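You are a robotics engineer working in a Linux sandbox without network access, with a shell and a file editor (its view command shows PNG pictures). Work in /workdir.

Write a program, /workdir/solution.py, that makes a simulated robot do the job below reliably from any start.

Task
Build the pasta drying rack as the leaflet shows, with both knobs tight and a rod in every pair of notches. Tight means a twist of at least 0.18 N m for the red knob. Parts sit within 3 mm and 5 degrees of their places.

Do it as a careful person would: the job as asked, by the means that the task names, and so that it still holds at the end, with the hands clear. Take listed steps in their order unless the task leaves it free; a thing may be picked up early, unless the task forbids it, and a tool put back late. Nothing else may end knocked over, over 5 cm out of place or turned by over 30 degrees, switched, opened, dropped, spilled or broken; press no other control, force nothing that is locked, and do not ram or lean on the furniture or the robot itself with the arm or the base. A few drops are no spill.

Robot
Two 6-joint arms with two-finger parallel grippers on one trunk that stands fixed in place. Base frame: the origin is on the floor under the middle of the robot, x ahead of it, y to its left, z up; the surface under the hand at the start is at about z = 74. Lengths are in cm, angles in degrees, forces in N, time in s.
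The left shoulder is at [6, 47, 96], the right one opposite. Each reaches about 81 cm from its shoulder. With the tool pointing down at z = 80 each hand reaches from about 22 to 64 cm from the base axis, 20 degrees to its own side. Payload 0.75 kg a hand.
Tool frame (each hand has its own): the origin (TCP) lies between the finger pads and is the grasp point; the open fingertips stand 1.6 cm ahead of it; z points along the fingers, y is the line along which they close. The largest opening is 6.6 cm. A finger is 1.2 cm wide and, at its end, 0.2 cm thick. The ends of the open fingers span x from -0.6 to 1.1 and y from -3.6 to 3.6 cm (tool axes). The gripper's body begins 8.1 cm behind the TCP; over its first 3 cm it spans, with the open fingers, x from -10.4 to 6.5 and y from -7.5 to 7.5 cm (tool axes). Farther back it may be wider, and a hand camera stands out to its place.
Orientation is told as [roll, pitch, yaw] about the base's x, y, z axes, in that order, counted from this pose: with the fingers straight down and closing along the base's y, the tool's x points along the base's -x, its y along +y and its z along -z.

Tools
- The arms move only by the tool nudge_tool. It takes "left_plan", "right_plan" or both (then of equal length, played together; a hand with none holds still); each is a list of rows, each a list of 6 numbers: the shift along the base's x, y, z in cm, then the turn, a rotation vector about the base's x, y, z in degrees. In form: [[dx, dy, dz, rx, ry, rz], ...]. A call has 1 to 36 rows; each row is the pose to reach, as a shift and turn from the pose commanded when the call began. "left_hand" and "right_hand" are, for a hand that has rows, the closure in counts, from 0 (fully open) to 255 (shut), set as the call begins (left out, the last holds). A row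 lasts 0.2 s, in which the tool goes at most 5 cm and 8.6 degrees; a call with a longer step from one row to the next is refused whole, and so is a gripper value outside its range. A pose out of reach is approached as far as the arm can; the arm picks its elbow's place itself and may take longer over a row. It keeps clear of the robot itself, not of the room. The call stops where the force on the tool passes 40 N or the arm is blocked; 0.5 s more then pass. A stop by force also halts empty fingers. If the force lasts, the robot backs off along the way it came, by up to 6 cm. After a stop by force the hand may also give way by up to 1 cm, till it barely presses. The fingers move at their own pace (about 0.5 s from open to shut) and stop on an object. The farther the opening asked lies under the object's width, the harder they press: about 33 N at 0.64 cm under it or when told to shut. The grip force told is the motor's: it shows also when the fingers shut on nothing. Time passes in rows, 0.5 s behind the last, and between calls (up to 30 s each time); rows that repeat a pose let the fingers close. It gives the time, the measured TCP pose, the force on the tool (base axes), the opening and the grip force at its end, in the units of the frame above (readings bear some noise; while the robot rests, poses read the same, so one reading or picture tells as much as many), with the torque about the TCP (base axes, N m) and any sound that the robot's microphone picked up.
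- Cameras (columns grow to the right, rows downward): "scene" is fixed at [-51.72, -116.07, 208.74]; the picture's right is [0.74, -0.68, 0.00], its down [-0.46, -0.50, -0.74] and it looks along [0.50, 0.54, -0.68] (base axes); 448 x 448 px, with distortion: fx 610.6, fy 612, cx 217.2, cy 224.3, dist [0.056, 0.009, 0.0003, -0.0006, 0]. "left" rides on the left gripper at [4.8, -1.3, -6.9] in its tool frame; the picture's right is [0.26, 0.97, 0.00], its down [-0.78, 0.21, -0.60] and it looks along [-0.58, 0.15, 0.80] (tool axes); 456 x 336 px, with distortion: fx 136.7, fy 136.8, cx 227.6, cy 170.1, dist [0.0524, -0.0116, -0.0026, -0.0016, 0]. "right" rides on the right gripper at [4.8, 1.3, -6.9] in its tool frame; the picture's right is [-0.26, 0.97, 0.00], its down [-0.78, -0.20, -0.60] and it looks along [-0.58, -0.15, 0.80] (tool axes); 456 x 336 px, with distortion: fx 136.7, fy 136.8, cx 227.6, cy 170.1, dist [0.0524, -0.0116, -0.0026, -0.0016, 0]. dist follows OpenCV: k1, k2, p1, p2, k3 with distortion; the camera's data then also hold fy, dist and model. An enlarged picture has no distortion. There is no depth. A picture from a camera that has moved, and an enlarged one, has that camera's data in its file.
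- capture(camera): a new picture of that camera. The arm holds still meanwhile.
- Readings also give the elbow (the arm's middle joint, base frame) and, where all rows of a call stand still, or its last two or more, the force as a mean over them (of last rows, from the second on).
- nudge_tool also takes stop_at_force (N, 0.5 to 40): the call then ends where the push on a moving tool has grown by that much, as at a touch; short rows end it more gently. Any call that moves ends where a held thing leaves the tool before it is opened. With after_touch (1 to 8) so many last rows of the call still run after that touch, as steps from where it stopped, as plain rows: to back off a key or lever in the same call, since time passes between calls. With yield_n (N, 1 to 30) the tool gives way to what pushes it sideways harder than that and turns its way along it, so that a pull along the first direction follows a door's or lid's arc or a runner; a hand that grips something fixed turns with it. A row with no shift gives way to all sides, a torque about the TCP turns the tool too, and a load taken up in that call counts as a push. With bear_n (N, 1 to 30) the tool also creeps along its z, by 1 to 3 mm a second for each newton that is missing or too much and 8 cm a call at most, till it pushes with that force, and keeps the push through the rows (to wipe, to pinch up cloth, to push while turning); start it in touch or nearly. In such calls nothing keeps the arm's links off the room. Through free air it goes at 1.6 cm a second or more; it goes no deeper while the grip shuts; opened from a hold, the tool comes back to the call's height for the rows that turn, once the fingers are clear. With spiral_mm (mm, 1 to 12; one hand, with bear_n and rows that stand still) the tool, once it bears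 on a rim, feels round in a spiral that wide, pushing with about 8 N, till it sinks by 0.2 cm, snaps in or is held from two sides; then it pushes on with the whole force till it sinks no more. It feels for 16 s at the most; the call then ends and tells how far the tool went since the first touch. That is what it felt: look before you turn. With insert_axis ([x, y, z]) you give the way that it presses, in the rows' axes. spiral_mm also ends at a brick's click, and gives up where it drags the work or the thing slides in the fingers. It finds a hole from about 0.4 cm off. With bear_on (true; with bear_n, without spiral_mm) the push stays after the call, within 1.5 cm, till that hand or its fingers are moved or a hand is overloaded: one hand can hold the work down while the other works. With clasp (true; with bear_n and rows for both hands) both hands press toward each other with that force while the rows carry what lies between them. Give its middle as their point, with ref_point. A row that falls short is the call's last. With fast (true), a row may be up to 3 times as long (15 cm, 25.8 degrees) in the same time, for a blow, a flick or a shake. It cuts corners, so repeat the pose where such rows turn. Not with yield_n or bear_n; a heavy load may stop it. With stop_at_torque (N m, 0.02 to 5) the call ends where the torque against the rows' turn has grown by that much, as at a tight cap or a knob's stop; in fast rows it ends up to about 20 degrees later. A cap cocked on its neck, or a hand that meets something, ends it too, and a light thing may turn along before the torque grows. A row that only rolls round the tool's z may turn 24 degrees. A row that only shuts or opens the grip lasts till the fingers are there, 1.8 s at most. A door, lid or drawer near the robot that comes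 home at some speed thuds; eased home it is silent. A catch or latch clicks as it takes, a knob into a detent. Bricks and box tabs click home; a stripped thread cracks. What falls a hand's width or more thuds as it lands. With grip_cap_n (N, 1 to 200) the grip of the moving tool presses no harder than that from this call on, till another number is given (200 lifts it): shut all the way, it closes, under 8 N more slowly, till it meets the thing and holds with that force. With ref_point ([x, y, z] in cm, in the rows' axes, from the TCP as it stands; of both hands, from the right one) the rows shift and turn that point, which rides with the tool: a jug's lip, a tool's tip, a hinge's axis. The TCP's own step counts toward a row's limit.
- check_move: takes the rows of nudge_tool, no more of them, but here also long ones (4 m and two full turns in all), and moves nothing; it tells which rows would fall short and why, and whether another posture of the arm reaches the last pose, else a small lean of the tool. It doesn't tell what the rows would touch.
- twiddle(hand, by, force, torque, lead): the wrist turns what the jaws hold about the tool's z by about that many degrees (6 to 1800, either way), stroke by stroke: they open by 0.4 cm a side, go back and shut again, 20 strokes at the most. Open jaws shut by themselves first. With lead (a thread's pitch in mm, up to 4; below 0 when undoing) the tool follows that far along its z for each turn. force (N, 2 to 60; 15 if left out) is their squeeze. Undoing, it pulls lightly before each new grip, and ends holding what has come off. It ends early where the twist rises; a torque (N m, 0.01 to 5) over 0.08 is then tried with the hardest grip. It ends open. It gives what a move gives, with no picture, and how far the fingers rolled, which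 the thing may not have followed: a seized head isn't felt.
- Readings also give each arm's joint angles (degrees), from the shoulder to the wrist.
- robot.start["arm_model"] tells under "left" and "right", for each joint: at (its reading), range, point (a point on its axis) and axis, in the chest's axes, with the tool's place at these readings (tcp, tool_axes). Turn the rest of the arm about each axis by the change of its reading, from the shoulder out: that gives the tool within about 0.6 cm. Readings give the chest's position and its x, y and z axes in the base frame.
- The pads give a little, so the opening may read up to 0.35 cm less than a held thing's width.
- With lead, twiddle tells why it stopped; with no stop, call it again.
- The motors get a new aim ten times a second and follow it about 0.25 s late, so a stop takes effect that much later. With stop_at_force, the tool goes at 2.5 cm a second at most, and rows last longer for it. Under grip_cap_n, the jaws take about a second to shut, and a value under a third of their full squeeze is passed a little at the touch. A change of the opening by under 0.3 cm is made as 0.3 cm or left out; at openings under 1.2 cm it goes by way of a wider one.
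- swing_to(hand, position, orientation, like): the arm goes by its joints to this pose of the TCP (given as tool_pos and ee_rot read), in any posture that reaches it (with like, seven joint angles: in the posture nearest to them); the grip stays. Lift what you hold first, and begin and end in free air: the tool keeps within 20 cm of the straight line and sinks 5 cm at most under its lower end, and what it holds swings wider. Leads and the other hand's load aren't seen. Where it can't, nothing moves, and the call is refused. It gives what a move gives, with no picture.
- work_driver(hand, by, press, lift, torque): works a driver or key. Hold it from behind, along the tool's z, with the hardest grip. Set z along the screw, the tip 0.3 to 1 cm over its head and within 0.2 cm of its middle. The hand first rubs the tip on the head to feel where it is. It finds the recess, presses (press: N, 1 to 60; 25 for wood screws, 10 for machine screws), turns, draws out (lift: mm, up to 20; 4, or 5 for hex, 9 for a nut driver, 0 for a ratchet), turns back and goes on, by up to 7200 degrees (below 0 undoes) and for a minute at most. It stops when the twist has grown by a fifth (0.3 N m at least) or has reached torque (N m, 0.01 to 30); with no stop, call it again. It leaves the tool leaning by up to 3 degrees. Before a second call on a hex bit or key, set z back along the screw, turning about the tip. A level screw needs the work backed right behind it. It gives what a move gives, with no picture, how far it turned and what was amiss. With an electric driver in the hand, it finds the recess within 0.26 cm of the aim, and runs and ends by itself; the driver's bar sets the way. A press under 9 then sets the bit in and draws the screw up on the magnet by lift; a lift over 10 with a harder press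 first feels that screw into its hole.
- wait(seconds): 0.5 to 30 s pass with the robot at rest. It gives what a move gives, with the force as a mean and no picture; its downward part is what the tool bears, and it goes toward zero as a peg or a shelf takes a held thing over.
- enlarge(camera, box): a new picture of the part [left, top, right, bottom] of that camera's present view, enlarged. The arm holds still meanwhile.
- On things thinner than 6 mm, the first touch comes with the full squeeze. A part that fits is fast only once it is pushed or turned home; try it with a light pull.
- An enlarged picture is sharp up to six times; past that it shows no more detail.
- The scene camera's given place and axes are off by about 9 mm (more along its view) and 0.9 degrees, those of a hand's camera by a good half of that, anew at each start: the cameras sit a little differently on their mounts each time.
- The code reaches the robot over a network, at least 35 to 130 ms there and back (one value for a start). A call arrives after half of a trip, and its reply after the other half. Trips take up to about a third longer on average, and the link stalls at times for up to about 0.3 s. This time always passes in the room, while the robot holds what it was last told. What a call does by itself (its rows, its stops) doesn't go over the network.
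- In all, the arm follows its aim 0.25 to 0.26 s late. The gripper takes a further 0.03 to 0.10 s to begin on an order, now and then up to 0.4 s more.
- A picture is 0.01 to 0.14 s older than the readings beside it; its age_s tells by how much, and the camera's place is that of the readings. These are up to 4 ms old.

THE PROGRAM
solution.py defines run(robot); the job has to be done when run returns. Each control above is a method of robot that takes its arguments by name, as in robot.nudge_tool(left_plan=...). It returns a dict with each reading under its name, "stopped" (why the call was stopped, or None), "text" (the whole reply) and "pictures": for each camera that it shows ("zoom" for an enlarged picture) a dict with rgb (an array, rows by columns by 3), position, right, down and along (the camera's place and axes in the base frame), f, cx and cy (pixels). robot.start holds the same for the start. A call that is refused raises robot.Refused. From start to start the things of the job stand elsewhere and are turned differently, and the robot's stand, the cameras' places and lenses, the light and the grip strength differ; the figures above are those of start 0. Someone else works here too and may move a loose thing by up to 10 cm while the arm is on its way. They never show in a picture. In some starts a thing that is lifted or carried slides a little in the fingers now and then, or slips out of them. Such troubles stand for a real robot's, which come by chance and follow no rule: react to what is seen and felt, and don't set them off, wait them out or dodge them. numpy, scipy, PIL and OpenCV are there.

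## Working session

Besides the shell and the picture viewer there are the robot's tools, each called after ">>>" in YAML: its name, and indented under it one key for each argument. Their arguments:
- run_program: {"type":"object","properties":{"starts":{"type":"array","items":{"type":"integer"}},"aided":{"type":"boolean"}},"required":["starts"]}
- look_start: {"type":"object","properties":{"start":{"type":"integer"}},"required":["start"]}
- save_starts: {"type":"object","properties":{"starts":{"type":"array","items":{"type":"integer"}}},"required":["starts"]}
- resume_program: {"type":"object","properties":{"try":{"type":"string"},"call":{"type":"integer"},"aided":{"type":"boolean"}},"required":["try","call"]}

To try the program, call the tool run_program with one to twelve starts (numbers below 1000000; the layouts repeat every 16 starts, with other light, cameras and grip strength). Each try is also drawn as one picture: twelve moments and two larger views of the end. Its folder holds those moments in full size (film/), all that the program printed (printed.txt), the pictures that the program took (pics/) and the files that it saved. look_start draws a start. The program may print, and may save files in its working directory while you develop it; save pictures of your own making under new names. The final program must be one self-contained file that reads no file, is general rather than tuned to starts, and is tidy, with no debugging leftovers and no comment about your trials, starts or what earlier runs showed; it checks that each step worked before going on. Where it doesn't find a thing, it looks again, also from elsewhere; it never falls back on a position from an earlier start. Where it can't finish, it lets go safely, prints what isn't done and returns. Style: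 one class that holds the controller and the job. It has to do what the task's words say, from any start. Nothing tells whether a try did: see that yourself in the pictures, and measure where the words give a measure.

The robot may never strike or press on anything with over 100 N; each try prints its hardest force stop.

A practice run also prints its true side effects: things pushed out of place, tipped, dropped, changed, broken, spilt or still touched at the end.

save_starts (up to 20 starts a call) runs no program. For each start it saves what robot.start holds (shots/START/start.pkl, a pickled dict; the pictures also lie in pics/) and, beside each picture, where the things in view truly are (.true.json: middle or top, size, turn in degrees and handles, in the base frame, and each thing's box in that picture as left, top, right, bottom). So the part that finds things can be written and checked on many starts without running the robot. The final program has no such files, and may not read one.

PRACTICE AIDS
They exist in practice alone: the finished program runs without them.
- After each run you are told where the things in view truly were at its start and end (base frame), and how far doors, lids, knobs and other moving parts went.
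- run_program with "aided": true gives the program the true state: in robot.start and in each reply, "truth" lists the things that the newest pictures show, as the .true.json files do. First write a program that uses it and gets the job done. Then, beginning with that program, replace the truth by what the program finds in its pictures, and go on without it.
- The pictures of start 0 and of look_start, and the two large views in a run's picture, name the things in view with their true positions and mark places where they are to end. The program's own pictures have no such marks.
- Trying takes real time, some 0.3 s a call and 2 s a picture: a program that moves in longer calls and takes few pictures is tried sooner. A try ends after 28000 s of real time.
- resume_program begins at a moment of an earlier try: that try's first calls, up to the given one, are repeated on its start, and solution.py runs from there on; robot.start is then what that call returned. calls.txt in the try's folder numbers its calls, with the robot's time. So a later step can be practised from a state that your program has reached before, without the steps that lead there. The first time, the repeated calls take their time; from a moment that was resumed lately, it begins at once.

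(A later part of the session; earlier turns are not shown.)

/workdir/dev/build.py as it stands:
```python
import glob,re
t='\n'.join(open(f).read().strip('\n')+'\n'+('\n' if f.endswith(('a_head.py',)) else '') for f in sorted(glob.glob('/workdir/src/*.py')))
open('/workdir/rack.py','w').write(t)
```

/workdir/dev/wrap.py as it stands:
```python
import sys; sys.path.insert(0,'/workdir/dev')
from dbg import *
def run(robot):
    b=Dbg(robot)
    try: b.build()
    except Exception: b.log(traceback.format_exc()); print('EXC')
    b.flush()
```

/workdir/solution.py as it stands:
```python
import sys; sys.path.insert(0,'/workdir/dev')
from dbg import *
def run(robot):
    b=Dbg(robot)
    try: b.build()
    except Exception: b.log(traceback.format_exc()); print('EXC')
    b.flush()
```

```bash
cd /workdir/dev; python3 build.py; python3 mock.py 027_start17 036_start38 2>&1 | tail -5; cd ..; cp rack.py solution.py; head -c 1500 solution.py; cat dev/dbg.py
```

```text
027_start17 ok cpu 12s sim 527s calls 498 pics 163 grasps 28 lays 4 slides 1
036_start38 ok cpu 12s sim 492s calls 502 pics 165 grasps 28 lays 4 slides 1
"""Builds the pasta drying rack: tray, uprights, bearers, knobs and rods, in the leaflet's order.

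Every part has a small 3-D model whose edges are fitted to the hand cameras' pictures. One Kalman
filter holds the poses of the parts together with the joint offsets and camera mounts of both arms,
so the arms calibrate themselves while they work. Lengths are in cm, angles in radians unless named
otherwise, and a pose is a 4x4 matrix.
"""
from itertools import islice
from types import SimpleNamespace

import cv2
import numpy as np
from scipy.linalg import eigvalsh
from scipy.sparse.csgraph import shortest_path
from scipy.spatial.transform import Rotation

HANDS = ("right", "left")
TABLE_Z, PLATFORM_X, PLATFORM_Z, PLATFORM_MARGIN = 74.0, 16.5, 83.5, 2.0
SHOULDER = {"right": np.array([6.0, -47.0, 96.0]), "left": np.array([6.0, 47.0, 96.0])}
UPPER_ARM, FOREARM, HAND, ELBOW_BEND = np.hypot(30, 5.955), 30.0, 20.0, np.arctan2(5.955, 30)
JOINT_LIMITS = np.radians([[-100, -60, 2, -172, -102, -172], [100, 69, 172, 172, 123, 172]])
JOINT_SIGNS = {"right": np.ones(6), "left": np.array([-1, 1, 1, -1, 1, -1])}
JOINT_STICTION = np.radians([0.12, 0.73, 0.34, 0.12, 0.2, 0.15])
SMALLEST_STEP = np.radians([0.11, 0.05, 0.05, 0.06, 0.06, 0.1])
JOINT_STIFFNESS = 100 * np.array([43, 265, 300, 10, 37, 10.0])  # N cm per radian
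TUCKED = np.radians([-10, 85])  # shoulder and elbow with the hand high and drawn in
JOINT_LEVERS = np.array([45, 45, 35, 15, 20, 10])
TOOL_DOWN = np.diag([-1.0, 1.0, -1.0, 1.0]import os; os.environ['OMP_NUM_THREADS']=os.environ['OPENBLAS_NUM_THREADS']='1'
import sys; sys.path[:0]=['/workdir','/workdir/dev']
from rack import *
import pickle,time,traceback
np.set_printoptions(linewidth=220,suppress=True,precision=2)
cv2.setNumThreads(1)
def tw(t): return np.r_[t[:3],np.degrees(t[3:])]
class Dbg(RackBuilder):
    last=None; n=0; t=0; npic=0; logf=None; cur=None; truth=None
    def log(s,*a):
        if s.logf is None: s.logf=open('log.txt','a')
        print(f'[{s.n} {s.t:.0f}s]',*a,file=s.logf,flush=True)
    def call(s,tool,**k):
        s.n+=1; r=super().call(tool,**k); s.last=r if 'time' in r else s.last
        if 'time' in r: s.t=r['time']
        if r.get('truth'): s.truth=r['truth']
        extra=[l for l in r['text'].split('\n') if not l.startswith(('left_','right_','chest','time','right joints','left joints','stops so'))] if tool!='enlarge' else []
        if extra: s.log('REPLY',tool,extra)
        return r
    def flush(s):
        if s.cur is not None: cv2.imwrite(f'v{s.cur.id:03d}.jpg',s.cur.canvas[...,::-1],[1,88]); s.cur=None
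    def photograph(s,arm,points=None):
        s.flush(); v=super().photograph(arm,points); s.npic+=1; v.id=s.npic; v.canvas=np.clip(255*(v.image/255)**0.8,0,255).astype(np.uint8); s.cur=v
        with open('views.pkl','ab') as fh: pickle.dump((v.id,v.arm.name,v.image.round().astype(np.uint8),v.green,v.focal,v.centre,v.joints,s.cov.astype(np.float32),[(x.pose,x.parent and x.parent.name,x.lost,getattr(x,'bias',None),getattr(x,'opening',None)) for x in s.things]),fh)
        cv2.putText(v.canvas,f'{v.id} c{s.n}',(3,12),0,0.45,(255,255,0)); return v
    def accept(s,view,thing,f):
        before=s.relation(thing,view.arm.camera,view)[0]; ok=super().accept(view,thing,f)
        if f is not None:
            s.log('  v',view.id,thing.name,'OK' if ok else 'BAD',f'q={f.quality:.2f}/{f.weakest:.2f} n={f.count}','d',tw(to_twist(invert(before)@f.pose)))
            for q,w in zip(s.project(view,carry(f.pose,f.edges.points)),f.weight): cv2.circle(view.canvas,(int(q[0]*8),int(q[1]*8)),6,(0,255,255) if w>0.4 else (255,0,0),-1,cv2.LINE_AA,3)
            if view is not s.cur: s.flush(); s.cur=view
        return ok
    def drive(s,arm,path,*a,**k):
        t=s.t; ok=super().drive(arm,path,*a,**k)
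        s.log(' drive',arm.name,len(path),f'{s.t-t:.1f}s','' if ok else 'FAILED','at',s.where(arm)[:3,3],'miss',tw(gap(s.where(arm),s.forward(arm.name,path[-1]))),'q',np.degrees(path[-1]-arm.joints-arm.bias),'F',s.last[arm.name+'_wrist_force'],'o',arm.opening)
        return ok
    def play(s,arm,aims,**k):
        a0=arm.aim; ok=super().play(arm,aims,**k)
        if not ok: s.log('PLAYFAIL from',np.degrees(a0),'at',np.degrees(arm.joints),'to',np.degrees(aims[-1]))
        return ok
    def start_thread(s,seat):
        ok=super().start_thread(seat); s.log('THREAD',ok,tw(gap(s.target(seat),s.where(s.right.load)))); return ok
    def roll(s,arm,*a,**k):
        ok=super().roll(arm,*a,**k); s.log(' rolled',ok,round(np.degrees(arm.joints[5])),'twist',round(arm.twist,2),'o',arm.opening,'z',round(s.where(arm)[2,3],2)); return ok
    def regrip(s,seat):
        h=super().regrip(seat); s.log(' regrip',round(h,2)); return h
    def lower_into(s,seat):
        ok=super().lower_into(seat); d=(s.target(seat)-s.where(s.right.camera))[:2,3]; d/=np.linalg.norm(d)
        e=(carry(s.where(s.right.load),np.array([FITTING[seat.kind].tip]))-carry(s.target(seat),np.array([FITTING[seat.kind].tip])))[0]
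        s.log('LOWERED',seat.kind,ok,tw(gap(s.target(seat),s.where(s.right.load))),'radial',np.array([e[:2]@d,e[1]*d[0]-e[0]*d[1]])); return ok
    def settle(s,arm,goal,point=FINGERTIP,*a,**k):
        ok=super().settle(arm,goal,point,*a,**k); s.log(' settled',ok,tw(gap(s.where(arm)@shift(*point),goal@shift(*point)))); return ok
    def push(s,arm,point,force):
        super().push(arm,point,force); s.log(' pushed',force,s.where(arm)[:3,3],s.last[arm.name+'_wrist_force'])
    def fill(s,seat):
        s.log('FILL',seat.kind); super().fill(seat); s.log('FILLED',seat.part.name,f'{s.misfit(seat):.2f}',tw(gap(s.target(seat),s.where(seat.part)))); s.dump(f'f{sum(x.part is not None for x in s.seats):02d}.pkl')
    def close_on(s,arm,part,index):
        s.log('GRASP',arm.name,part.name,index); super().close_on(arm,part,index); s.log(' gripped',arm.opening)
    def lay_down(s,arm,pose,j):
        s.log('LAY',arm.name,arm.load.name,pose[:3,3]); super().lay_down(arm,pose,j)
    def slide_base(s,site):
        s.log('SLIDE',tw(to_twist(site))); super().slide_base(site); s.log('SLID',tw(gap(site,s.where(s.base))))
    def prepare_site(s):
        super().prepare_site(); s.dump('f00.pkl')
    def attempt(s,*steps):
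        try:
            for st in steps: st()
            return True
        except (RuntimeError,ValueError,s.robot.Refused) as e:
            s.log('SETBACK',repr(e),[f.name for f in traceback.extract_tb(e.__traceback__) if 'rack' in f.filename]); s.dump(f'set{s.n}.pkl'); s.nset=getattr(s,'nset',0)+1
            if s.nset<5: print(s.n,e)
            return False
    def inspect(s):
        s.log('INSPECT'); super().inspect()
        for x in s.seats:
            if x.part: s.log(' seat',x.part.name,f'{s.misfit(x):.2f}','own',tw(gap(s.target(x),s.where(x.part)))[:3],'base',tw(to_twist(invert(s.where(s.base)@x.pose)@s.where(x.part))))
        s.log('INSPECTED',sum(x.done for x in s.seats),'lost',[p.name for p in s.parts if p.lost])
    def wring(s,f):
        t=super().wring(f); s.log('WRUNG',round(t,2),'friction',round(f,2),'grip',s.last['right_grip_force']); return t
    def take_stock(s,views):
        first=s.table is None; super().take_stock(views); s.report(); s.dump('stock.pkl' if first else f'stock{s.n}.pkl')
    def rating(s,part,views):
        r=super().rating(part,views)
        if r>0.25: s.log('  rating',part.name,round(r,2),s.middle(part))
        return r
    def report(s):
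        for a in s.arms: s.log(a.name,'bias',np.degrees(a.bias),'sd',np.degrees(np.sqrt(np.diag(s.cov)[a.slot])),'cam',a.camera.pose[:3,3])
        for p in s.parts:
            W=s.where(p); ax=W[:3,2 if p.kind in('rod','upright') else 0]
            s.log(p.name,'LOST' if p.lost else '',s.middle(p),round(np.degrees(np.arctan2(ax[1],ax[0])),1),'on',p.parent and p.parent.name)
    def dump(s,name,**extra):
        d={k:v for k,v in s.__dict__.items() if k not in('robot','logf','cur','shapes','grasps','last','lastfit')}; d['extra']=extra
        pickle.dump(d,open(name,'wb')); s.log('DUMP',name,'call',s.n)
    @classmethod
    def load(c,name,robot=None):
        s=c.__new__(c); s.__dict__.update(pickle.load(open(name,'rb'))); s.robot=robot; s.shapes=s.part_shapes(); s.grasps=s.part_grasps()
        if not hasattr(s,'seats'): s.base=s.parts[0]; s.seats=s.rack_seats(); s.reserved=np.zeros(MAP_X.shape,bool)
        old=s.seats; s.seats=s.rack_seats()
        for a,c in zip(old,s.seats):
            c.part=a.part; c.done=getattr(a,'done',a.part is not None)
            if a.part: a.part.seat=c
        for p in s.parts: p.shape=s.shapes[p.kind]; p.fallen=getattr(p,'fallen',False); p.spot=getattr(p,'spot',None)
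        s.stalls=getattr(s,'stalls',0)
        for a in s.arms: a.gripping=getattr(a,'gripping',False); a.usual_green=getattr(a,'usual_green',a.green)
        if robot: s.last=robot.start; s.note(robot.start)
        return s
    def scene_shot(s,name,p,half=37):
        if not hasattr(s,'scam'): s.scam={k:v for k,v in s.call('capture',camera='scene')['pictures']['scene'].items() if k!='rgb'}
        c=s.scam; d=p-np.array(c['position']); z=d@c['along']; u=c['cx']+c['f']*(d@c['right'])/z; v=c['cy']+c['f']*(d@c['down'])/z
        im=s.call('enlarge',camera='scene',box=[int(u-half),int(v-half),int(u+half),int(v+half)])['pictures']['zoom']['rgb']; cv2.imwrite(f's_{name}.png',im[...,::-1])
    def st(s,t,seat,part): s.log(t,tw(gap(s.target(seat),s.where(part))),'F',s.last['right_wrist_force'],'M',s.last['right_moment'],'q6',round(np.degrees(s.right.joints[5]),1),'o',s.right.opening)
```

>>> run_program:
  starts: [40]

```text
start 40: the program ran to its end; ended at 979 s after 740 calls; force stops 0; side effects: none; picture: runs/037_start40/film.png
truly, at the start (base frame, cm): rack base middle [62.4, -9.8, 75.5], turned 85.0 degrees; flour tray middle [57.1, -53.3, 74.9], turned 93.0 degrees; square upright middle [55.0, -30.3, 75.3], turned -100.0 degrees; notched bearer middle [33.0, -22.5, 74.9], turned -84.0 degrees; square upright middle [54.7, -38.7, 75.3], turned -90.0 degrees; notched bearer middle [43.4, -8.7, 74.9], turned -97.0 degrees; drying rod middle [52.6, 31.6, 75.6], turned 3.0 degrees; drying rod middle [52.8, 28.4, 75.6], turned 3.0 degrees; drying rod middle [55.7, 42.4, 74.7], turned -9.0 degrees; drying rod middle [53.1, 22.0, 75.6], turned 3.0 degrees; drying rod middle [53.2, 18.8, 75.6], turned 3.0 degrees; drying rod middle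 [53.4, 15.6, 75.6], turned 3.0 degrees; drying rod middle [53.5, 12.4, 75.6], turned 3.0 degrees; drying rod middle [53.7, 9.2, 75.6], turned 3.0 degrees; red knob middle [39.8, -31.2, 75.1], turned -77.0 degrees; red knob middle [50.3, -6.4, 75.1], turned 122.0 degrees
truly, at the end (base frame, cm): rack base middle [50.5, -48.0, 75.5], turned 87.0 degrees; flour tray middle [50.3, -47.9, 77.5], turned 87.0 degrees; square upright middle [49.9, -59.5, 85.4], turned -91.0 degrees; notched bearer middle [49.9, -59.5, 94.5], turned 177.0 degrees; square upright middle [51.0, -36.6, 85.4], turned -93.0 degrees; notched bearer middle [51.0, -36.6, 94.5], turned -4.0 degrees; drying rod middle [56.4, -48.4, 95.0], turned -93.0 degrees; drying rod middle [47.3, -47.9, 95.0], turned -93.0 degrees; drying rod middle [44.5, -47.7, 95.0], turned 87.0 degrees; drying rod middle [62.1, -48.7, 95.0], turned -93.0 degrees; drying rod middle [38.9, -47.4, 95.0], turned -93.0 degrees; drying rod middle [59.3, -48.5, 95.0], turned -93.0 degrees; drying rod middle [53.7, -48.2, 95.0], turned -93.0 degrees; drying rod middle [41.7, -47.5, 95.0], turned 87.0 degrees; red knob middle [49.9, -59.5, 96.5], turned -172.0 degrees; red knob middle [51.0, -36.6, 96.5], turned -134.0 degrees
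Setback: tray 1 is not where it was
The rack is built.
```

```bash
cd /workdir; ls runs | tail -3; cmp rack.py solution.py && echo same; cat runs/037_start40/printed.txt
```

```text
036_start38
036_start39
037_start40
same
Setback: tray 1 is not where it was
The rack is built.
```

View /workdir/runs/037_start40/film.png

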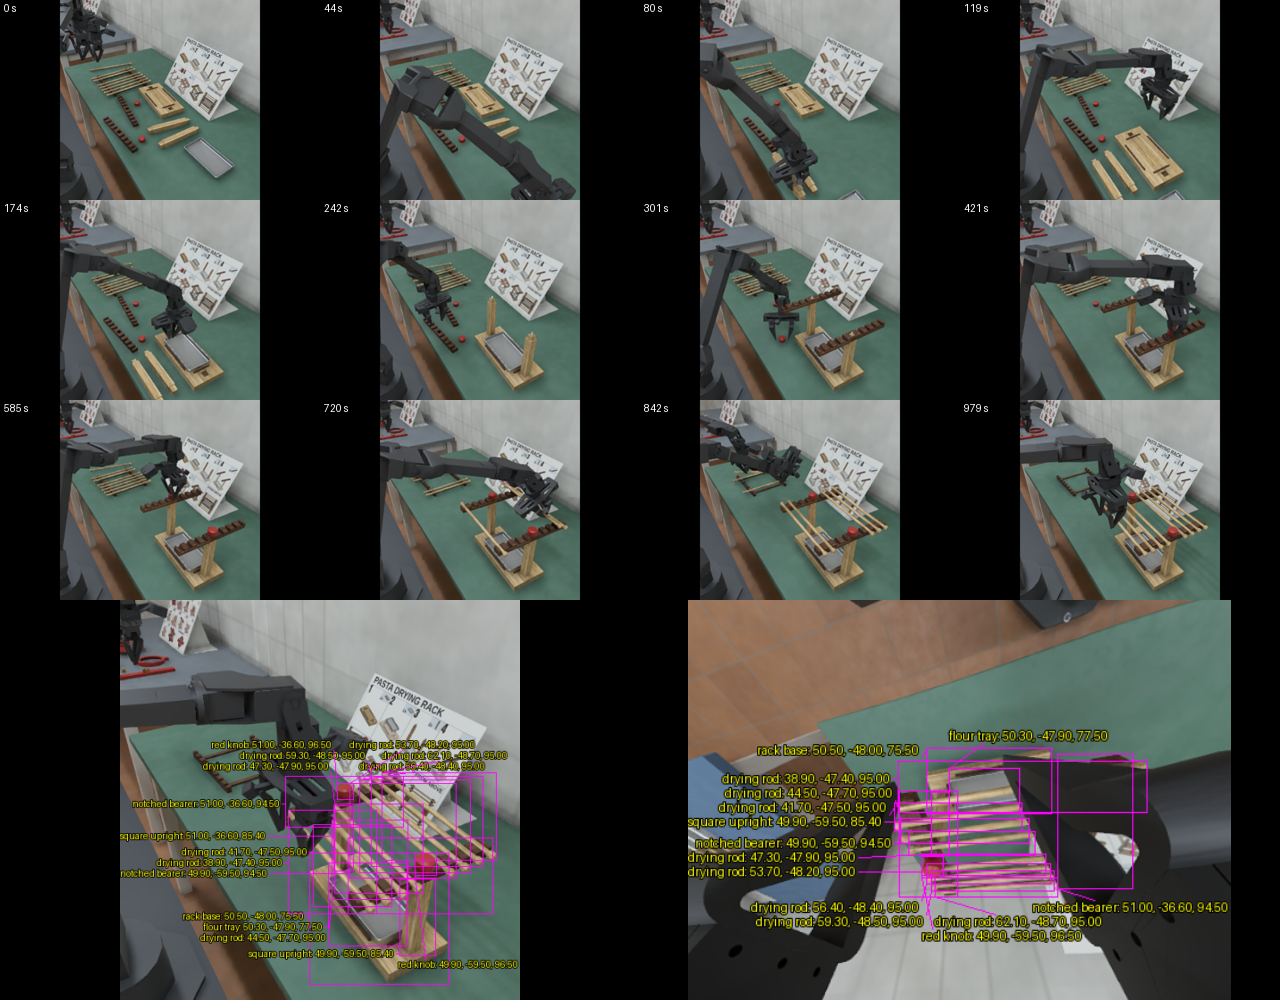

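```bash
cd /workdir; cp dev/wrap.py solution.py; cat dev/chk.py; echo "40 87 50.5 -48.0 50.3 -47.9 56.4 -48.4 47.3 -47.9 44.5 -47.7 62.1 -48.7 38.9 -47.4 59.3 -48.5 53.7 -48.2 41.7 -47.5" | python3 dev/chk.py
```

```text
# stdin lines: name yaw basex basey trayx trayy then 8 rod x y
import sys,numpy as np
for l in sys.stdin:
    w=l.split()
    if not w: continue
    a=np.radians(float(w[1])); P=np.array(w[2:],float).reshape(-1,2); R=P[2:]
    c=R-R.mean(0); t=np.linalg.svd(c)[2][0]
    ax=np.array([np.cos(a),np.sin(a)]); ay=np.array([-ax[1],ax[0]])
    d=(P[1:]-P[0]); al=d@ax; ac=d@ay; o=np.argsort(ac[1:])
    print(w[0],'tray',np.round([al[0],ac[0]],2),'axial',np.round(al[1:][o],2),'across',np.round(ac[1:][o]-np.array([-11.6,-8.8,-6,-3.2,3.2,6,8.8,11.6]),2))
40 tray [0.09 0.2 ] axial [-0.09 -0.04 -0.09 -0.03 -0.07 -0.01  0.04 -0.01] across [-0.02 -0.01  0.09 -0.01  0.    0.01  0.01  0.02]
```

>>> run_program:
  starts: [41,42,43,44,45,46]

```text
start 41: the program ran to its end; ended at 973 s after 738 calls; force stops 0; side effects: none; picture: runs/038_start41/film.png
truly, at the start (base frame, cm): rack base middle [41.0, -2.1, 75.5], turned -92.0 degrees; flour tray middle [66.5, -40.6, 74.9], turned -130.0 degrees; square upright middle [43.3, -21.8, 75.3], turned -89.0 degrees; notched bearer middle [24.3, 1.7, 74.9], turned -97.0 degrees; square upright middle [38.2, -28.6, 75.3], turned -84.0 degrees; notched bearer middle [30.8, -1.0, 74.9], turned -90.0 degrees; drying rod middle [37.7, 42.7, 75.6], turned -6.0 degrees; drying rod middle [34.8, 49.3, 74.7], turned 175.0 degrees; drying rod middle [37.0, 36.3, 75.6], turned -6.0 degrees; drying rod middle [36.7, 33.2, 75.6], turned -6.0 degrees; drying rod middle [36.3, 30.0, 75.6], turned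 -6.0 degrees; drying rod middle [36.0, 26.8, 75.6], turned -6.0 degrees; drying rod middle [35.7, 23.6, 75.6], turned -6.0 degrees; drying rod middle [35.3, 20.4, 75.6], turned -6.0 degrees; red knob middle [24.2, -37.8, 75.1], turned 158.0 degrees; red knob middle [45.2, -48.0, 75.1], turned -121.0 degrees
truly, at the end (base frame, cm): rack base middle [43.0, -18.9, 75.5], turned -78.0 degrees; flour tray middle [43.1, -18.8, 77.5], turned 102.0 degrees; square upright middle [40.6, -7.7, 85.4], turned -77.0 degrees; notched bearer middle [40.6, -7.7, 94.5], turned -168.0 degrees; square upright middle [45.4, -30.2, 85.4], turned -76.0 degrees; notched bearer middle [45.4, -30.2, 94.5], turned -168.0 degrees; drying rod middle [37.1, -20.1, 95.0], turned 102.0 degrees; drying rod middle [46.1, -18.3, 95.0], turned 102.0 degrees; drying rod middle [31.6, -21.4, 95.0], turned -78.0 degrees; drying rod middle [54.3, -16.4, 95.0], turned 102.0 degrees; drying rod middle [34.4, -20.7, 95.0], turned 102.0 degrees; drying rod middle [51.6, -17.1, 95.0], turned 102.0 degrees; drying rod middle [39.9, -19.6, 95.0], turned 102.0 degrees; drying rod middle [48.8, -17.6, 95.0], turned 102.0 degrees; red knob middle [45.4, -30.2, 96.5], turned -161.0 degrees; red knob middle [40.6, -7.7, 96.5], turned -175.0 degrees
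144 tray 1 does not go in
165 tray 1 can't be fitted as it is held
The rack is built.

start 42: the program ran to its end; ended at 914 s after 709 calls; force stops 0; side effects: none; picture: runs/038_start42/film.png
truly, at the start (base frame, cm): rack base middle [47.6, -15.1, 75.5], turned 94.0 degrees; flour tray middle [40.2, -58.0, 74.9], turned -96.0 degrees; square upright middle [53.7, -35.9, 75.3], turned -91.0 degrees; notched bearer middle [27.0, -19.7, 74.9], turned -103.0 degrees; square upright middle [47.7, -42.0, 75.3], turned -91.0 degrees; notched bearer middle [34.7, -12.3, 74.9], turned -89.0 degrees; drying rod middle [42.4, 30.5, 75.6], turned 1.0 degrees; drying rod middle [42.4, 27.3, 75.6], turned 1.0 degrees; drying rod middle [42.5, 24.1, 75.6], turned 1.0 degrees; drying rod middle [42.5, 20.9, 75.6], turned 1.0 degrees; drying rod middle [42.6, 17.7, 75.6], turned 1.0 degrees; drying rod middle [42.6, 14.5, 75.6], turned 1.0 degrees; drying rod middle [42.7, 11.3, 75.6], turned 1.0 degrees; drying rod middle [42.7, 8.1, 75.6], turned 1.0 degrees; red knob middle [36.6, -30.0, 75.1], turned -101.0 degrees; red knob middle [28.6, -48.2, 75.1], turned 102.0 degrees
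truly, at the end (base frame, cm): rack base middle [47.5, -29.1, 75.5], turned 97.0 degrees; flour tray middle [47.7, -29.2, 77.5], turned -83.0 degrees; square upright middle [46.1, -17.7, 85.4], turned -83.0 degrees; notched bearer middle [46.1, -17.7, 94.5], turned -173.0 degrees; square upright middle [49.0, -40.5, 85.4], turned -81.0 degrees; notched bearer middle [49.0, -40.5, 94.5], turned -174.0 degrees; drying rod middle [53.5, -28.3, 95.0], turned 97.0 degrees; drying rod middle [41.5, -29.7, 95.0], turned -83.0 degrees; drying rod middle [56.3, -28.0, 95.0], turned -83.0 degrees; drying rod middle [59.0, -27.6, 95.0], turned -83.0 degrees; drying rod middle [36.0, -30.4, 95.0], turned -83.0 degrees; drying rod middle [38.8, -30.1, 95.0], turned -83.0 degrees; drying rod middle [50.7, -28.7, 95.0], turned -83.0 degrees; drying rod middle [44.3, -29.4, 95.0], turned -83.0 degrees; red knob middle [49.0, -40.5, 96.5], turned -98.0 degrees; red knob middle [46.1, -17.7, 96.5], turned -163.0 degrees
79 tray 1 is not where it was
The rack is built.

start 43: the program ran to its end; ended at 1082 s after 799 calls; force stops 0; side effects: none; picture: runs/038_start43/film.png
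truly, at the start (base frame, cm): rack base middle [55.5, -1.0, 75.5], turned -82.0 degrees; flour tray middle [63.4, -43.0, 74.9], turned 66.0 degrees; square upright middle [52.4, -22.0, 75.3], turned -88.0 degrees; notched bearer middle [35.0, -1.4, 74.9], turned -90.0 degrees; square upright middle [53.6, -27.7, 75.3], turned -97.0 degrees; notched bearer middle [42.4, 0.3, 74.9], turned -88.0 degrees; drying rod middle [44.8, 40.9, 75.6], turned 1.0 degrees; drying rod middle [61.3, 50.1, 74.7], turned 0.0 degrees; drying rod middle [44.8, 34.5, 75.6], turned 1.0 degrees; drying rod middle [44.9, 31.3, 75.6], turned 1.0 degrees; drying rod middle [44.9, 28.1, 75.6], turned 1.0 degrees; drying rod middle [44.9, 24.9, 75.6], turned 1.0 degrees; drying rod middle [45.0, 21.7, 75.6], turned 1.0 degrees; drying rod middle [45.0, 18.5, 75.6], turned 1.0 degrees; red knob middle [35.1, -18.9, 75.1], turned -122.0 degrees; red knob middle [45.3, -34.2, 75.1], turned 37.0 degrees
truly, at the end (base frame, cm): rack base middle [47.0, -31.7, 75.5], turned -94.0 degrees; flour tray middle [47.1, -31.6, 77.5], turned -94.0 degrees; square upright middle [47.8, -20.2, 85.4], turned -92.0 degrees; notched bearer middle [46.3, -43.2, 94.5], turned -4.0 degrees; square upright middle [46.3, -43.2, 85.4], turned -92.0 degrees; notched bearer middle [47.8, -20.2, 94.5], turned 175.0 degrees; drying rod middle [43.9, -31.4, 95.0], turned -94.0 degrees; drying rod middle [41.1, -31.3, 95.0], turned -94.0 degrees; drying rod middle [58.6, -32.6, 95.0], turned -94.0 degrees; drying rod middle [35.4, -30.8, 95.0], turned -94.0 degrees; drying rod middle [55.8, -32.3, 95.0], turned -94.0 degrees; drying rod middle [38.3, -31.1, 95.0], turned -94.0 degrees; drying rod middle [50.2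, -32.0, 95.0], turned -94.0 degrees; drying rod middle [53.0, -32.2, 95.0], turned -94.0 degrees; red knob middle [47.8, -20.2, 96.5], turned -131.0 degrees; red knob middle [46.3, -43.2, 96.5], turned 32.0 degrees
194 upright 1 has slid in the fingers
The rack is built.

start 44: the program ran to its end; ended at 458 s after 350 calls; force stops 0; side effects: none; picture: runs/038_start44/film.png
truly, at the start (base frame, cm): rack base middle [42.8, 6.9, 75.5], turned 101.0 degrees; flour tray middle [55.9, -34.8, 74.9], turned -27.0 degrees; square upright middle [42.9, -14.6, 75.3], turned -80.0 degrees; notched bearer middle [23.3, 6.5, 74.9], turned -86.0 degrees; square upright middle [43.0, -21.0, 75.3], turned -89.0 degrees; notched bearer middle [29.1, 6.2, 74.9], turned -94.0 degrees; drying rod middle [48.6, 48.8, 75.6], turned 4.0 degrees; drying rod middle [48.8, 45.6, 75.6], turned 4.0 degrees; drying rod middle [47.7, 57.0, 74.7], turned -175.0 degrees; drying rod middle [49.2, 39.2, 75.6], turned 4.0 degrees; drying rod middle [49.5, 36.0, 75.6], turned 4.0 degrees; drying rod middle [49.7, 32.8, 75.6], turned 4.0 degrees; drying rod middle [49.9, 29.7, 75.6], turned 4.0 degrees; drying rod middle [50.1, 26.5, 75.6], turned 4.0 degrees; red knob middle [24.8, -23.3, 75.1], turned 26.0 degrees; red knob middle [26.1, -12.3, 75.1], turned 76.0 degrees
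truly, at the end (base frame, cm): rack base middle [37.5, -25.2, 75.5], turned 69.0 degrees; flour tray middle [37.6, -25.3, 77.5], turned 68.0 degrees; square upright middle [45.8, -60.4, 75.3], turned -97.0 degrees; notched bearer middle [23.3, 6.5, 74.9], turned -86.0 degrees; square upright middle [49.7, -56.8, 75.3], turned -4.0 degrees; notched bearer middle [29.1, 6.2, 74.9], turned -94.0 degrees; drying rod middle [48.6, 48.8, 75.6], turned 4.0 degrees; drying rod middle [48.8, 45.6, 75.6], turned 4.0 degrees; drying rod middle [47.7, 57.0, 74.7], turned -175.0 degrees; drying rod middle [49.2, 39.2, 75.6], turned 4.0 degrees; drying rod middle [49.5, 36.0, 75.6], turned 4.0 degrees; drying rod middle [49.7, 32.8, 75.6], turned 4.0 degrees; drying rod middle [49.9, 29.7, 75.6], turned 4.0 degrees; drying rod middle [50.1, 26.5, 75.6], turned 4.0 degrees; red knob middle [24.8, -23.3, 75.1], turned 26.0 degrees; red knob middle [55.5, -46.2, 75.1], turned 106.0 degrees
32 upright 1 slipped out of the right hand
165 upright 2 slipped out of the right hand
193 upright 1 is out of reach
219 upright 1 is out of reach
Not done: upright, upright, bearer, bearer, knob, knob, rod, rod, rod, rod, rod, rod, rod, rod

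start 45: the program ran to its end; ended at 1043 s after 851 calls; force stops 0; side effects: none; picture: runs/038_start45/film.png
truly, at the start (base frame, cm): rack base middle [49.5, 6.9, 75.5], turned -84.0 degrees; flour tray middle [50.8, -30.5, 74.9], turned -4.0 degrees; square upright middle [45.8, -14.1, 75.3], turned -86.0 degrees; notched bearer middle [29.1, 1.4, 74.9], turned -79.0 degrees; square upright middle [52.6, -19.8, 75.3], turned -85.0 degrees; notched bearer middle [38.2, 6.8, 74.9], turned -92.0 degrees; drying rod middle [44.0, 47.7, 75.6], turned 0.0 degrees; drying rod middle [44.0, 44.5, 75.6], turned 0.0 degrees; drying rod middle [47.2, 52.5, 74.7], turned -4.0 degrees; drying rod middle [44.0, 38.1, 75.6], turned 0.0 degrees; drying rod middle [44.0, 34.9, 75.6], turned 0.0 degrees; drying rod middle [49.7, 60.6, 74.7], turned -7.0 degrees; drying rod middle [44.0, 28.5, 75.6], turned 0.0 degrees; drying rod middle [44.0, 25.3, 75.6], turned 0.0 degrees; red knob middle [35.2, -24.3, 75.1], turned -25.0 degrees; red knob middle [36.9, -35.5, 75.1], turned -135.0 degrees
truly, at the end (base frame, cm): rack base middle [47.7, -29.9, 75.5], turned -87.0 degrees; flour tray middle [47.7, -30.0, 77.5], turned 92.0 degrees; square upright middle [48.2, -41.4, 85.4], turned -86.0 degrees; notched bearer middle [47.2, -18.4, 94.5], turned 2.0 degrees; square upright middle [47.2, -18.4, 85.4], turned 94.0 degrees; notched bearer middle [48.2, -41.4, 94.5], turned -178.0 degrees; drying rod middle [53.7, -29.7, 95.0], turned -87.0 degrees; drying rod middle [41.7, -30.3, 95.0], turned 93.0 degrees; drying rod middle [38.9, -30.3, 95.0], turned -87.0 degrees; drying rod middle [36.1, -30.5, 95.0], turned 93.0 degrees; drying rod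 middle [59.3, -29.5, 95.0], turned -87.0 degrees; drying rod middle [56.5, -29.6, 95.0], turned -87.0 degrees; drying rod middle [50.9, -29.8, 95.0], turned 93.0 degrees; drying rod middle [44.5, -30.1, 95.0], turned -87.0 degrees; red knob middle [48.2, -41.4, 96.5], turned 4.0 degrees; red knob middle [47.2, -18.4, 96.5], turned 139.0 degrees
153 base 1 is not where it was
200 upright 1 slipped out of the right hand
The rack is built.

start 46: the program ran to its end; ended at 904 s after 640 calls; force stops 0; side effects: none; picture: runs/038_start46/film.png
truly, at the start (base frame, cm): rack base middle [48.9, -10.7, 75.5], turned 88.0 degrees; flour tray middle [53.5, -49.7, 74.9], turned -151.0 degrees; square upright middle [55.3, -30.8, 75.3], turned -91.0 degrees; notched bearer middle [27.6, -6.7, 74.9], turned -89.0 degrees; square upright middle [51.1, -37.8, 75.3], turned -92.0 degrees; notched bearer middle [37.0, -16.8, 74.9], turned -86.0 degrees; drying rod middle [41.6, 38.4, 74.7], turned 4.0 degrees; drying rod middle [45.4, 28.6, 75.6], turned 6.0 degrees; drying rod middle [45.7, 25.4, 75.6], turned 6.0 degrees; drying rod middle [46.0, 22.3, 75.6], turned 6.0 degrees; drying rod middle [46.4, 19.1, 75.6], turned 6.0 degrees; drying rod middle [46.7, 15.9, 75.6], turned 6.0 degrees; drying rod middle [47.0, 12.7, 75.6], turned 6.0 degrees; drying rod middle [47.4, 9.5, 75.6], turned 6.0 degrees; red knob middle [30.3, -30.5, 75.1], turned -136.0 degrees; red knob middle [34.2, -38.4, 75.1], turned 115.0 degrees
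truly, at the end (base frame, cm): rack base middle [45.8, -16.6, 75.5], turned 123.0 degrees; flour tray middle [45.8, -16.6, 77.5], turned 122.0 degrees; square upright middle [52.1, -26.2, 85.4], turned -55.0 degrees; notched bearer middle [52.1, -26.3, 94.5], turned 33.0 degrees; square upright middle [39.6, -7.0, 85.4], turned -56.0 degrees; notched bearer middle [39.5, -7.0, 94.5], turned -147.0 degrees; drying rod middle [50.9, -13.3, 95.0], turned -57.0 degrees; drying rod middle [40.8, -19.8, 95.0], turned 123.0 degrees; drying rod middle [36.1, -23.0, 95.0], turned -57.0 degrees; drying rod middle [55.5, -10.2, 95.0], turned -57.0 degrees; drying rod middle [38.5, -21.4, 95.0], turned -57.0 degrees; drying rod middle [53.1, -11.7, 95.0], turned -57.0 degrees; drying rod middle [43.2, -18.4, 95.0], turned -57.0 degrees; drying rod middle [48.5, -14.8, 95.0], turned -57.0 degrees; red knob middle [39.6, -7.0, 96.5], turned 135.0 degrees; red knob middle [52.1, -26.2, 96.5], turned -124.0 degrees
The rack is built.
```

```bash
cd /workdir; cat dev/lg.sh; grep -v -E '  v |drive|settled|rating|rolled' runs/038_start44/log.txt | cut -c1-200 | grep -v -E '^\[[0-9]+ [0-9]+s\] (rod|bearer|knob|rest|leaf|left bias)' | head -150
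```

```text
#!/bin/bash
# lg.sh run_start [from-regex] [to-regex]: compact log
sed -n "/${2:-DUMP}/,/${3:-ZZZZ}/p" /workdir/runs/$1/log.txt | grep -v 'out of sight' | sed 's/  */ /g; s/ q \[[^]]*\]//; s/\[ /[/g; s/ \]/]/g' | cut -c1-${W:-150}
[22 21s] right bias [-0.91 -0.17 -0.19  2.59  1.43  0.09] sd [0.08 0.1  0.16 0.08 0.12 0.13] cam [ 4.81  1.15 -7.32]
[22 21s] base 1  [42.36  7.07 75.52] -78.8 on None
[22 21s] tray 1  [ 55.56 -34.76  74.89] 152.7 on None
[22 21s] upright 1  [ 42.5  -14.45  75.3 ] 10.0 on None
[22 21s] upright 2  [ 42.63 -20.88  75.3 ] 0.8 on None
[22 21s] DUMP stock.pkl call 22
[23 32s] GRASP right upright 1 23
[30 40s]  gripped 2.52
[31 42s] REPLY nudge_tool ['stopped in row 4 (right hand): the held thing left the tool; the commanded pose is now the measured one']
[32 43s] DUMP set32.pkl call 32
[55 69s] right bias [-0.87 -0.16 -0.21  2.61  1.45  0.11] sd [0.08 0.1  0.16 0.08 0.12 0.11] cam [ 4.81  1.15 -7.3 ]
[55 69s] base 1  [42.35  7.12 75.52] -78.8 on None
[55 69s] tray 1  [ 55.58 -34.73  74.89] 152.7 on None
[55 69s] upright 1  [ 42.27 -14.07  75.34] 11.2 on None
[55 69s] upright 2  [ 42.65 -20.86  75.3 ] 0.8 on None
[55 69s] DUMP stock55.pkl call 55
[56 77s] GRASP right upright 1 17
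[63 85s]  gripped 2.55
[65 86s] LAY right upright 1 [ 37.  -59.5  75.3]
[72 95s] GRASP right upright 2 17
[79 103s]  gripped 2.52
[81 104s] LAY right upright 2 [ 38.5 -52.   75.3]
[88 112s] SLIDE [  38.    -26.     74.     -0.     -0.   -114.76]
[88 112s] GRASP right base 1 19
[94 122s]  gripped 1.44
[119 145s] SLID [-0.95  0.82  0.   -0.01  0.    3.37]
[119 145s] GRASP right knob 2 11
[126 153s]  gripped 2.87
[128 155s] LAY right knob 2 [ 55. -46.  74.]
[135 163s] DUMP f00.pkl call 135
[135 163s] FILL tray
[135 163s] GRASP right tray 1 4
[141 168s]  gripped 0.24
[152 181s]  pushed 2 [ 40.38 -30.15  78.68] [-0.2, -0.2, 13.3]
[152 181s] LOWERED tray True [ 0.06 -0.06  0.02 -0.29 -0.26 -0.25] radial [-0.06 -0.06]
[155 183s] FILLED tray 1 0.08 [ 0.05  0.   -0.04  0.21 -0.12 -0.31]
[155 183s] DUMP f01.pkl call 155
[155 183s] FILL upright
[155 183s] GRASP right upright 2 0
[161 190s]  gripped 2.55
[164 194s] REPLY nudge_tool ['stopped in row 6 (right hand): the held thing left the tool; the commanded pose is now the measured one']
[165 194s] DUMP set165.pkl call 165
[188 220s] INSPECT
[193 229s]  seat tray 1 0.14 own [ 0.05 -0.   -0.1 ] base [-0.02  0.05 -0.1  -0.15 -0.09 -0.22]
[193 229s] INSPECTED 1 lost ['upright 2']
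[193 229s] right bias [-0.9  -0.11 -0.02  2.83  1.37 -0.03] sd [0.1  0.08 0.11 0.05 0.08 0.09] cam [ 4.83  1.16 -7.27]
[193 229s] base 1  [ 37.15 -25.08  75.53] -111.3 on None
[193 229s] tray 1  [ 37.2  -25.08  77.38] -111.5 on base 1
[193 229s] upright 1  [ 49.44 -56.7   75.3 ] -4.4 on None
[193 229s] upright 2  [ 45.56 -60.32  75.46] -6.9 on None
[193 229s] DUMP stock193.pkl call 193
[193 229s] DUMP f00.pkl call 193
[193 229s] FILL upright
[193 229s] SETBACK RuntimeError('upright 1 is out of reach') ['assemble', 'fill', 'fetch', 'best_pick', 'mislay']
[193 229s] DUMP set193.pkl call 193
[214 256s] INSPECT
[219 266s]  seat tray 1 0.15 own [ 0.04 -0.02 -0.1 ] base [ 0.01  0.05 -0.1  -0.27 -0.13 -0.18]
[219 266s] INSPECTED 1 lost ['upright 1']
[219 266s] right bias [-0.87 -0.08 -0.02  2.8   1.28 -0.02] sd [0.12 0.08 0.11 0.05 0.08 0.09] cam [ 4.83  1.15 -7.27]
[219 266s] base 1  [ 37.16 -25.09  75.53] -111.3 on None
[219 266s] tray 1  [ 37.2  -25.11  77.4 ] -111.4 on base 1
[219 266s] upright 1  [ 49.65 -56.77  75.3 ] -4.4 on None
[219 266s] upright 2  [ 45.61 -60.33  75.42] -6.9 on None
[219 266s] DUMP stock219.pkl call 219
[219 266s] DUMP f00.pkl call 219
[219 266s] FILL upright
[219 266s] SETBACK RuntimeError('upright 1 is out of reach') ['assemble', 'fill', 'fetch', 'best_pick', 'mislay']
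[219 266s] DUMP set219.pkl call 219
[240 293s] INSPECT
[245 304s]  seat tray 1 0.16 own [ 0.03 -0.04 -0.1 ] base [ 0.03  0.04 -0.1  -0.21 -0.23 -0.15]
[245 304s] INSPECTED 1 lost ['upright 1']
[245 304s] right bias [-0.85 -0.04 -0.03  2.77  1.2  -0.03] sd [0.13 0.08 0.11 0.05 0.08 0.09] cam [ 4.83  1.15 -7.27]
[245 304s] base 1  [ 37.19 -25.07  75.53] -111.2 on None
[245 304s] tray 1  [ 37.22 -25.1   77.38] -111.4 on base 1
[245 304s] upright 1  [ 49.51 -56.68  75.3 ] -4.4 on None
[245 304s] upright 2  [ 45.63 -60.35  75.4 ] -6.9 on None
[245 304s] DUMP stock245.pkl call 245
[245 304s] DUMP f00.pkl call 245
[245 304s] FILL upright
[245 304s] SETBACK RuntimeError('upright 1 is out of reach') ['assemble', 'fill', 'fetch', 'best_pick', 'mislay']
[245 304s] DUMP set245.pkl call 245
[266 332s] INSPECT
[271 341s]  seat tray 1 0.16 own [ 0.03 -0.05 -0.1 ] base [ 0.03  0.04 -0.1  -0.16 -0.24 -0.16]
[271 341s] INSPECTED 1 lost ['upright 1']
[271 341s] right bias [-0.83 -0.07  0.02  2.76  1.19  0.01] sd [0.14 0.08 0.11 0.05 0.08 0.09] cam [ 4.83  1.15 -7.27]
[271 341s] base 1  [ 37.17 -25.05  75.53] -111.3 on None
[271 341s] tray 1  [ 37.2  -25.1   77.38] -111.4 on base 1
[271 341s] upright 1  [ 49.51 -56.7   75.3 ] -4.4 on None
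[271 341s] upright 2  [ 45.61 -60.35  75.41] -6.9 on None
[271 341s] DUMP stock271.pkl call 271
[271 341s] DUMP f00.pkl call 271
[271 341s] FILL upright
[271 341s] SETBACK RuntimeError('upright 1 is out of reach') ['assemble', 'fill', 'fetch', 'best_pick', 'mislay']
[271 341s] DUMP set271.pkl call 271
[292 368s] INSPECT
[297 378s]  seat tray 1 0.17 own [ 0.02 -0.05 -0.11] base [ 0.04  0.04 -0.11 -0.14 -0.32 -0.14]
[297 378s] INSPECTED 1 lost ['upright 1']
[297 378s] right bias [-0.81 -0.1   0.04  2.76  1.17  0.01] sd [0.15 0.08 0.11 0.05 0.08 0.08] cam [ 4.83  1.15 -7.27]
[297 378s] base 1  [ 37.16 -25.04  75.52] -111.2 on None
[297 378s] tray 1  [ 37.18 -25.09  77.38] -111.4 on base 1
[297 378s] upright 1  [ 49.5  -56.71  75.3 ] -4.3 on None
[297 378s] upright 2  [ 45.6  -60.34  75.41] -6.9 on None
[297 378s] DUMP stock297.pkl call 297
[297 378s] DUMP f00.pkl call 297
[297 378s] FILL upright
[297 378s] SETBACK RuntimeError('upright 1 is out of reach') ['assemble', 'fill', 'fetch', 'best_pick', 'mislay']
[297 378s] DUMP set297.pkl call 297
[318 406s] INSPECT
[323 416s]  seat tray 1 0.16 own [ 0.02 -0.05 -0.1 ] base [ 0.04  0.04 -0.1  -0.15 -0.25 -0.15]
[323 416s] INSPECTED 1 lost ['upright 1']
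[323 416s] right bias [-0.8  -0.11  0.05  2.72  1.16  0.07] sd [0.16 0.08 0.1  0.05 0.07 0.08] cam [ 4.83  1.15 -7.27]
[323 416s] base 1  [ 37.19 -25.03  75.53] -111.3 on None
[323 416s] tray 1  [ 37.22 -25.08  77.38] -111.4 on base 1
[323 416s] upright 1  [ 49.66 -56.75  75.3 ] -4.3 on None
[323 416s] upright 2  [ 45.6  -60.34  75.4 ] -6.9 on None
[323 416s] DUMP stock323.pkl call 323
[323 416s] DUMP f00.pkl call 323
[323 416s] FILL upright
[323 416s] SETBACK RuntimeError('upright 1 is out of reach') ['assemble', 'fill', 'fetch', 'best_pick', 'mislay']
[323 416s] DUMP set323.pkl call 323
[344 442s] INSPECT
[349 452s]  seat tray 1 0.16 own [ 0.02 -0.06 -0.1 ] base [ 0.05  0.04 -0.1  -0.1  -0.23 -0.15]
[349 452s] INSPECTED 1 lost ['upright 1']
[349 452s] right bias [-0.79 -0.07  0.01  2.7   1.15  0.04] sd [0.17 0.07 0.1  0.05 0.07 0.08] cam [ 4.83  1.15 -7.27]
[349 452s] base 1  [ 37.21 -25.03  75.52] -111.2 on None
[349 452s] tray 1  [ 37.24 -25.08  77.38] -111.3 on base 1
[349 452s] upright 1  [ 49.54 -56.65  75.3 ] -4.4 on None
[349 452s] upright 2  [ 45.6  -60.35  75.4 ] -6.9 on None
[349 452s] DUMP stock349.pkl call 349
[349 452s] DUMP f00.pkl call 349
[349 452s] FILL upright
[349 452s] SETBACK RuntimeError('upright 1 is out of reach') ['assemble', 'fill', 'fetch', 'best_pick', 'mislay']
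[349 452s] DUMP set349.pkl call 349
```

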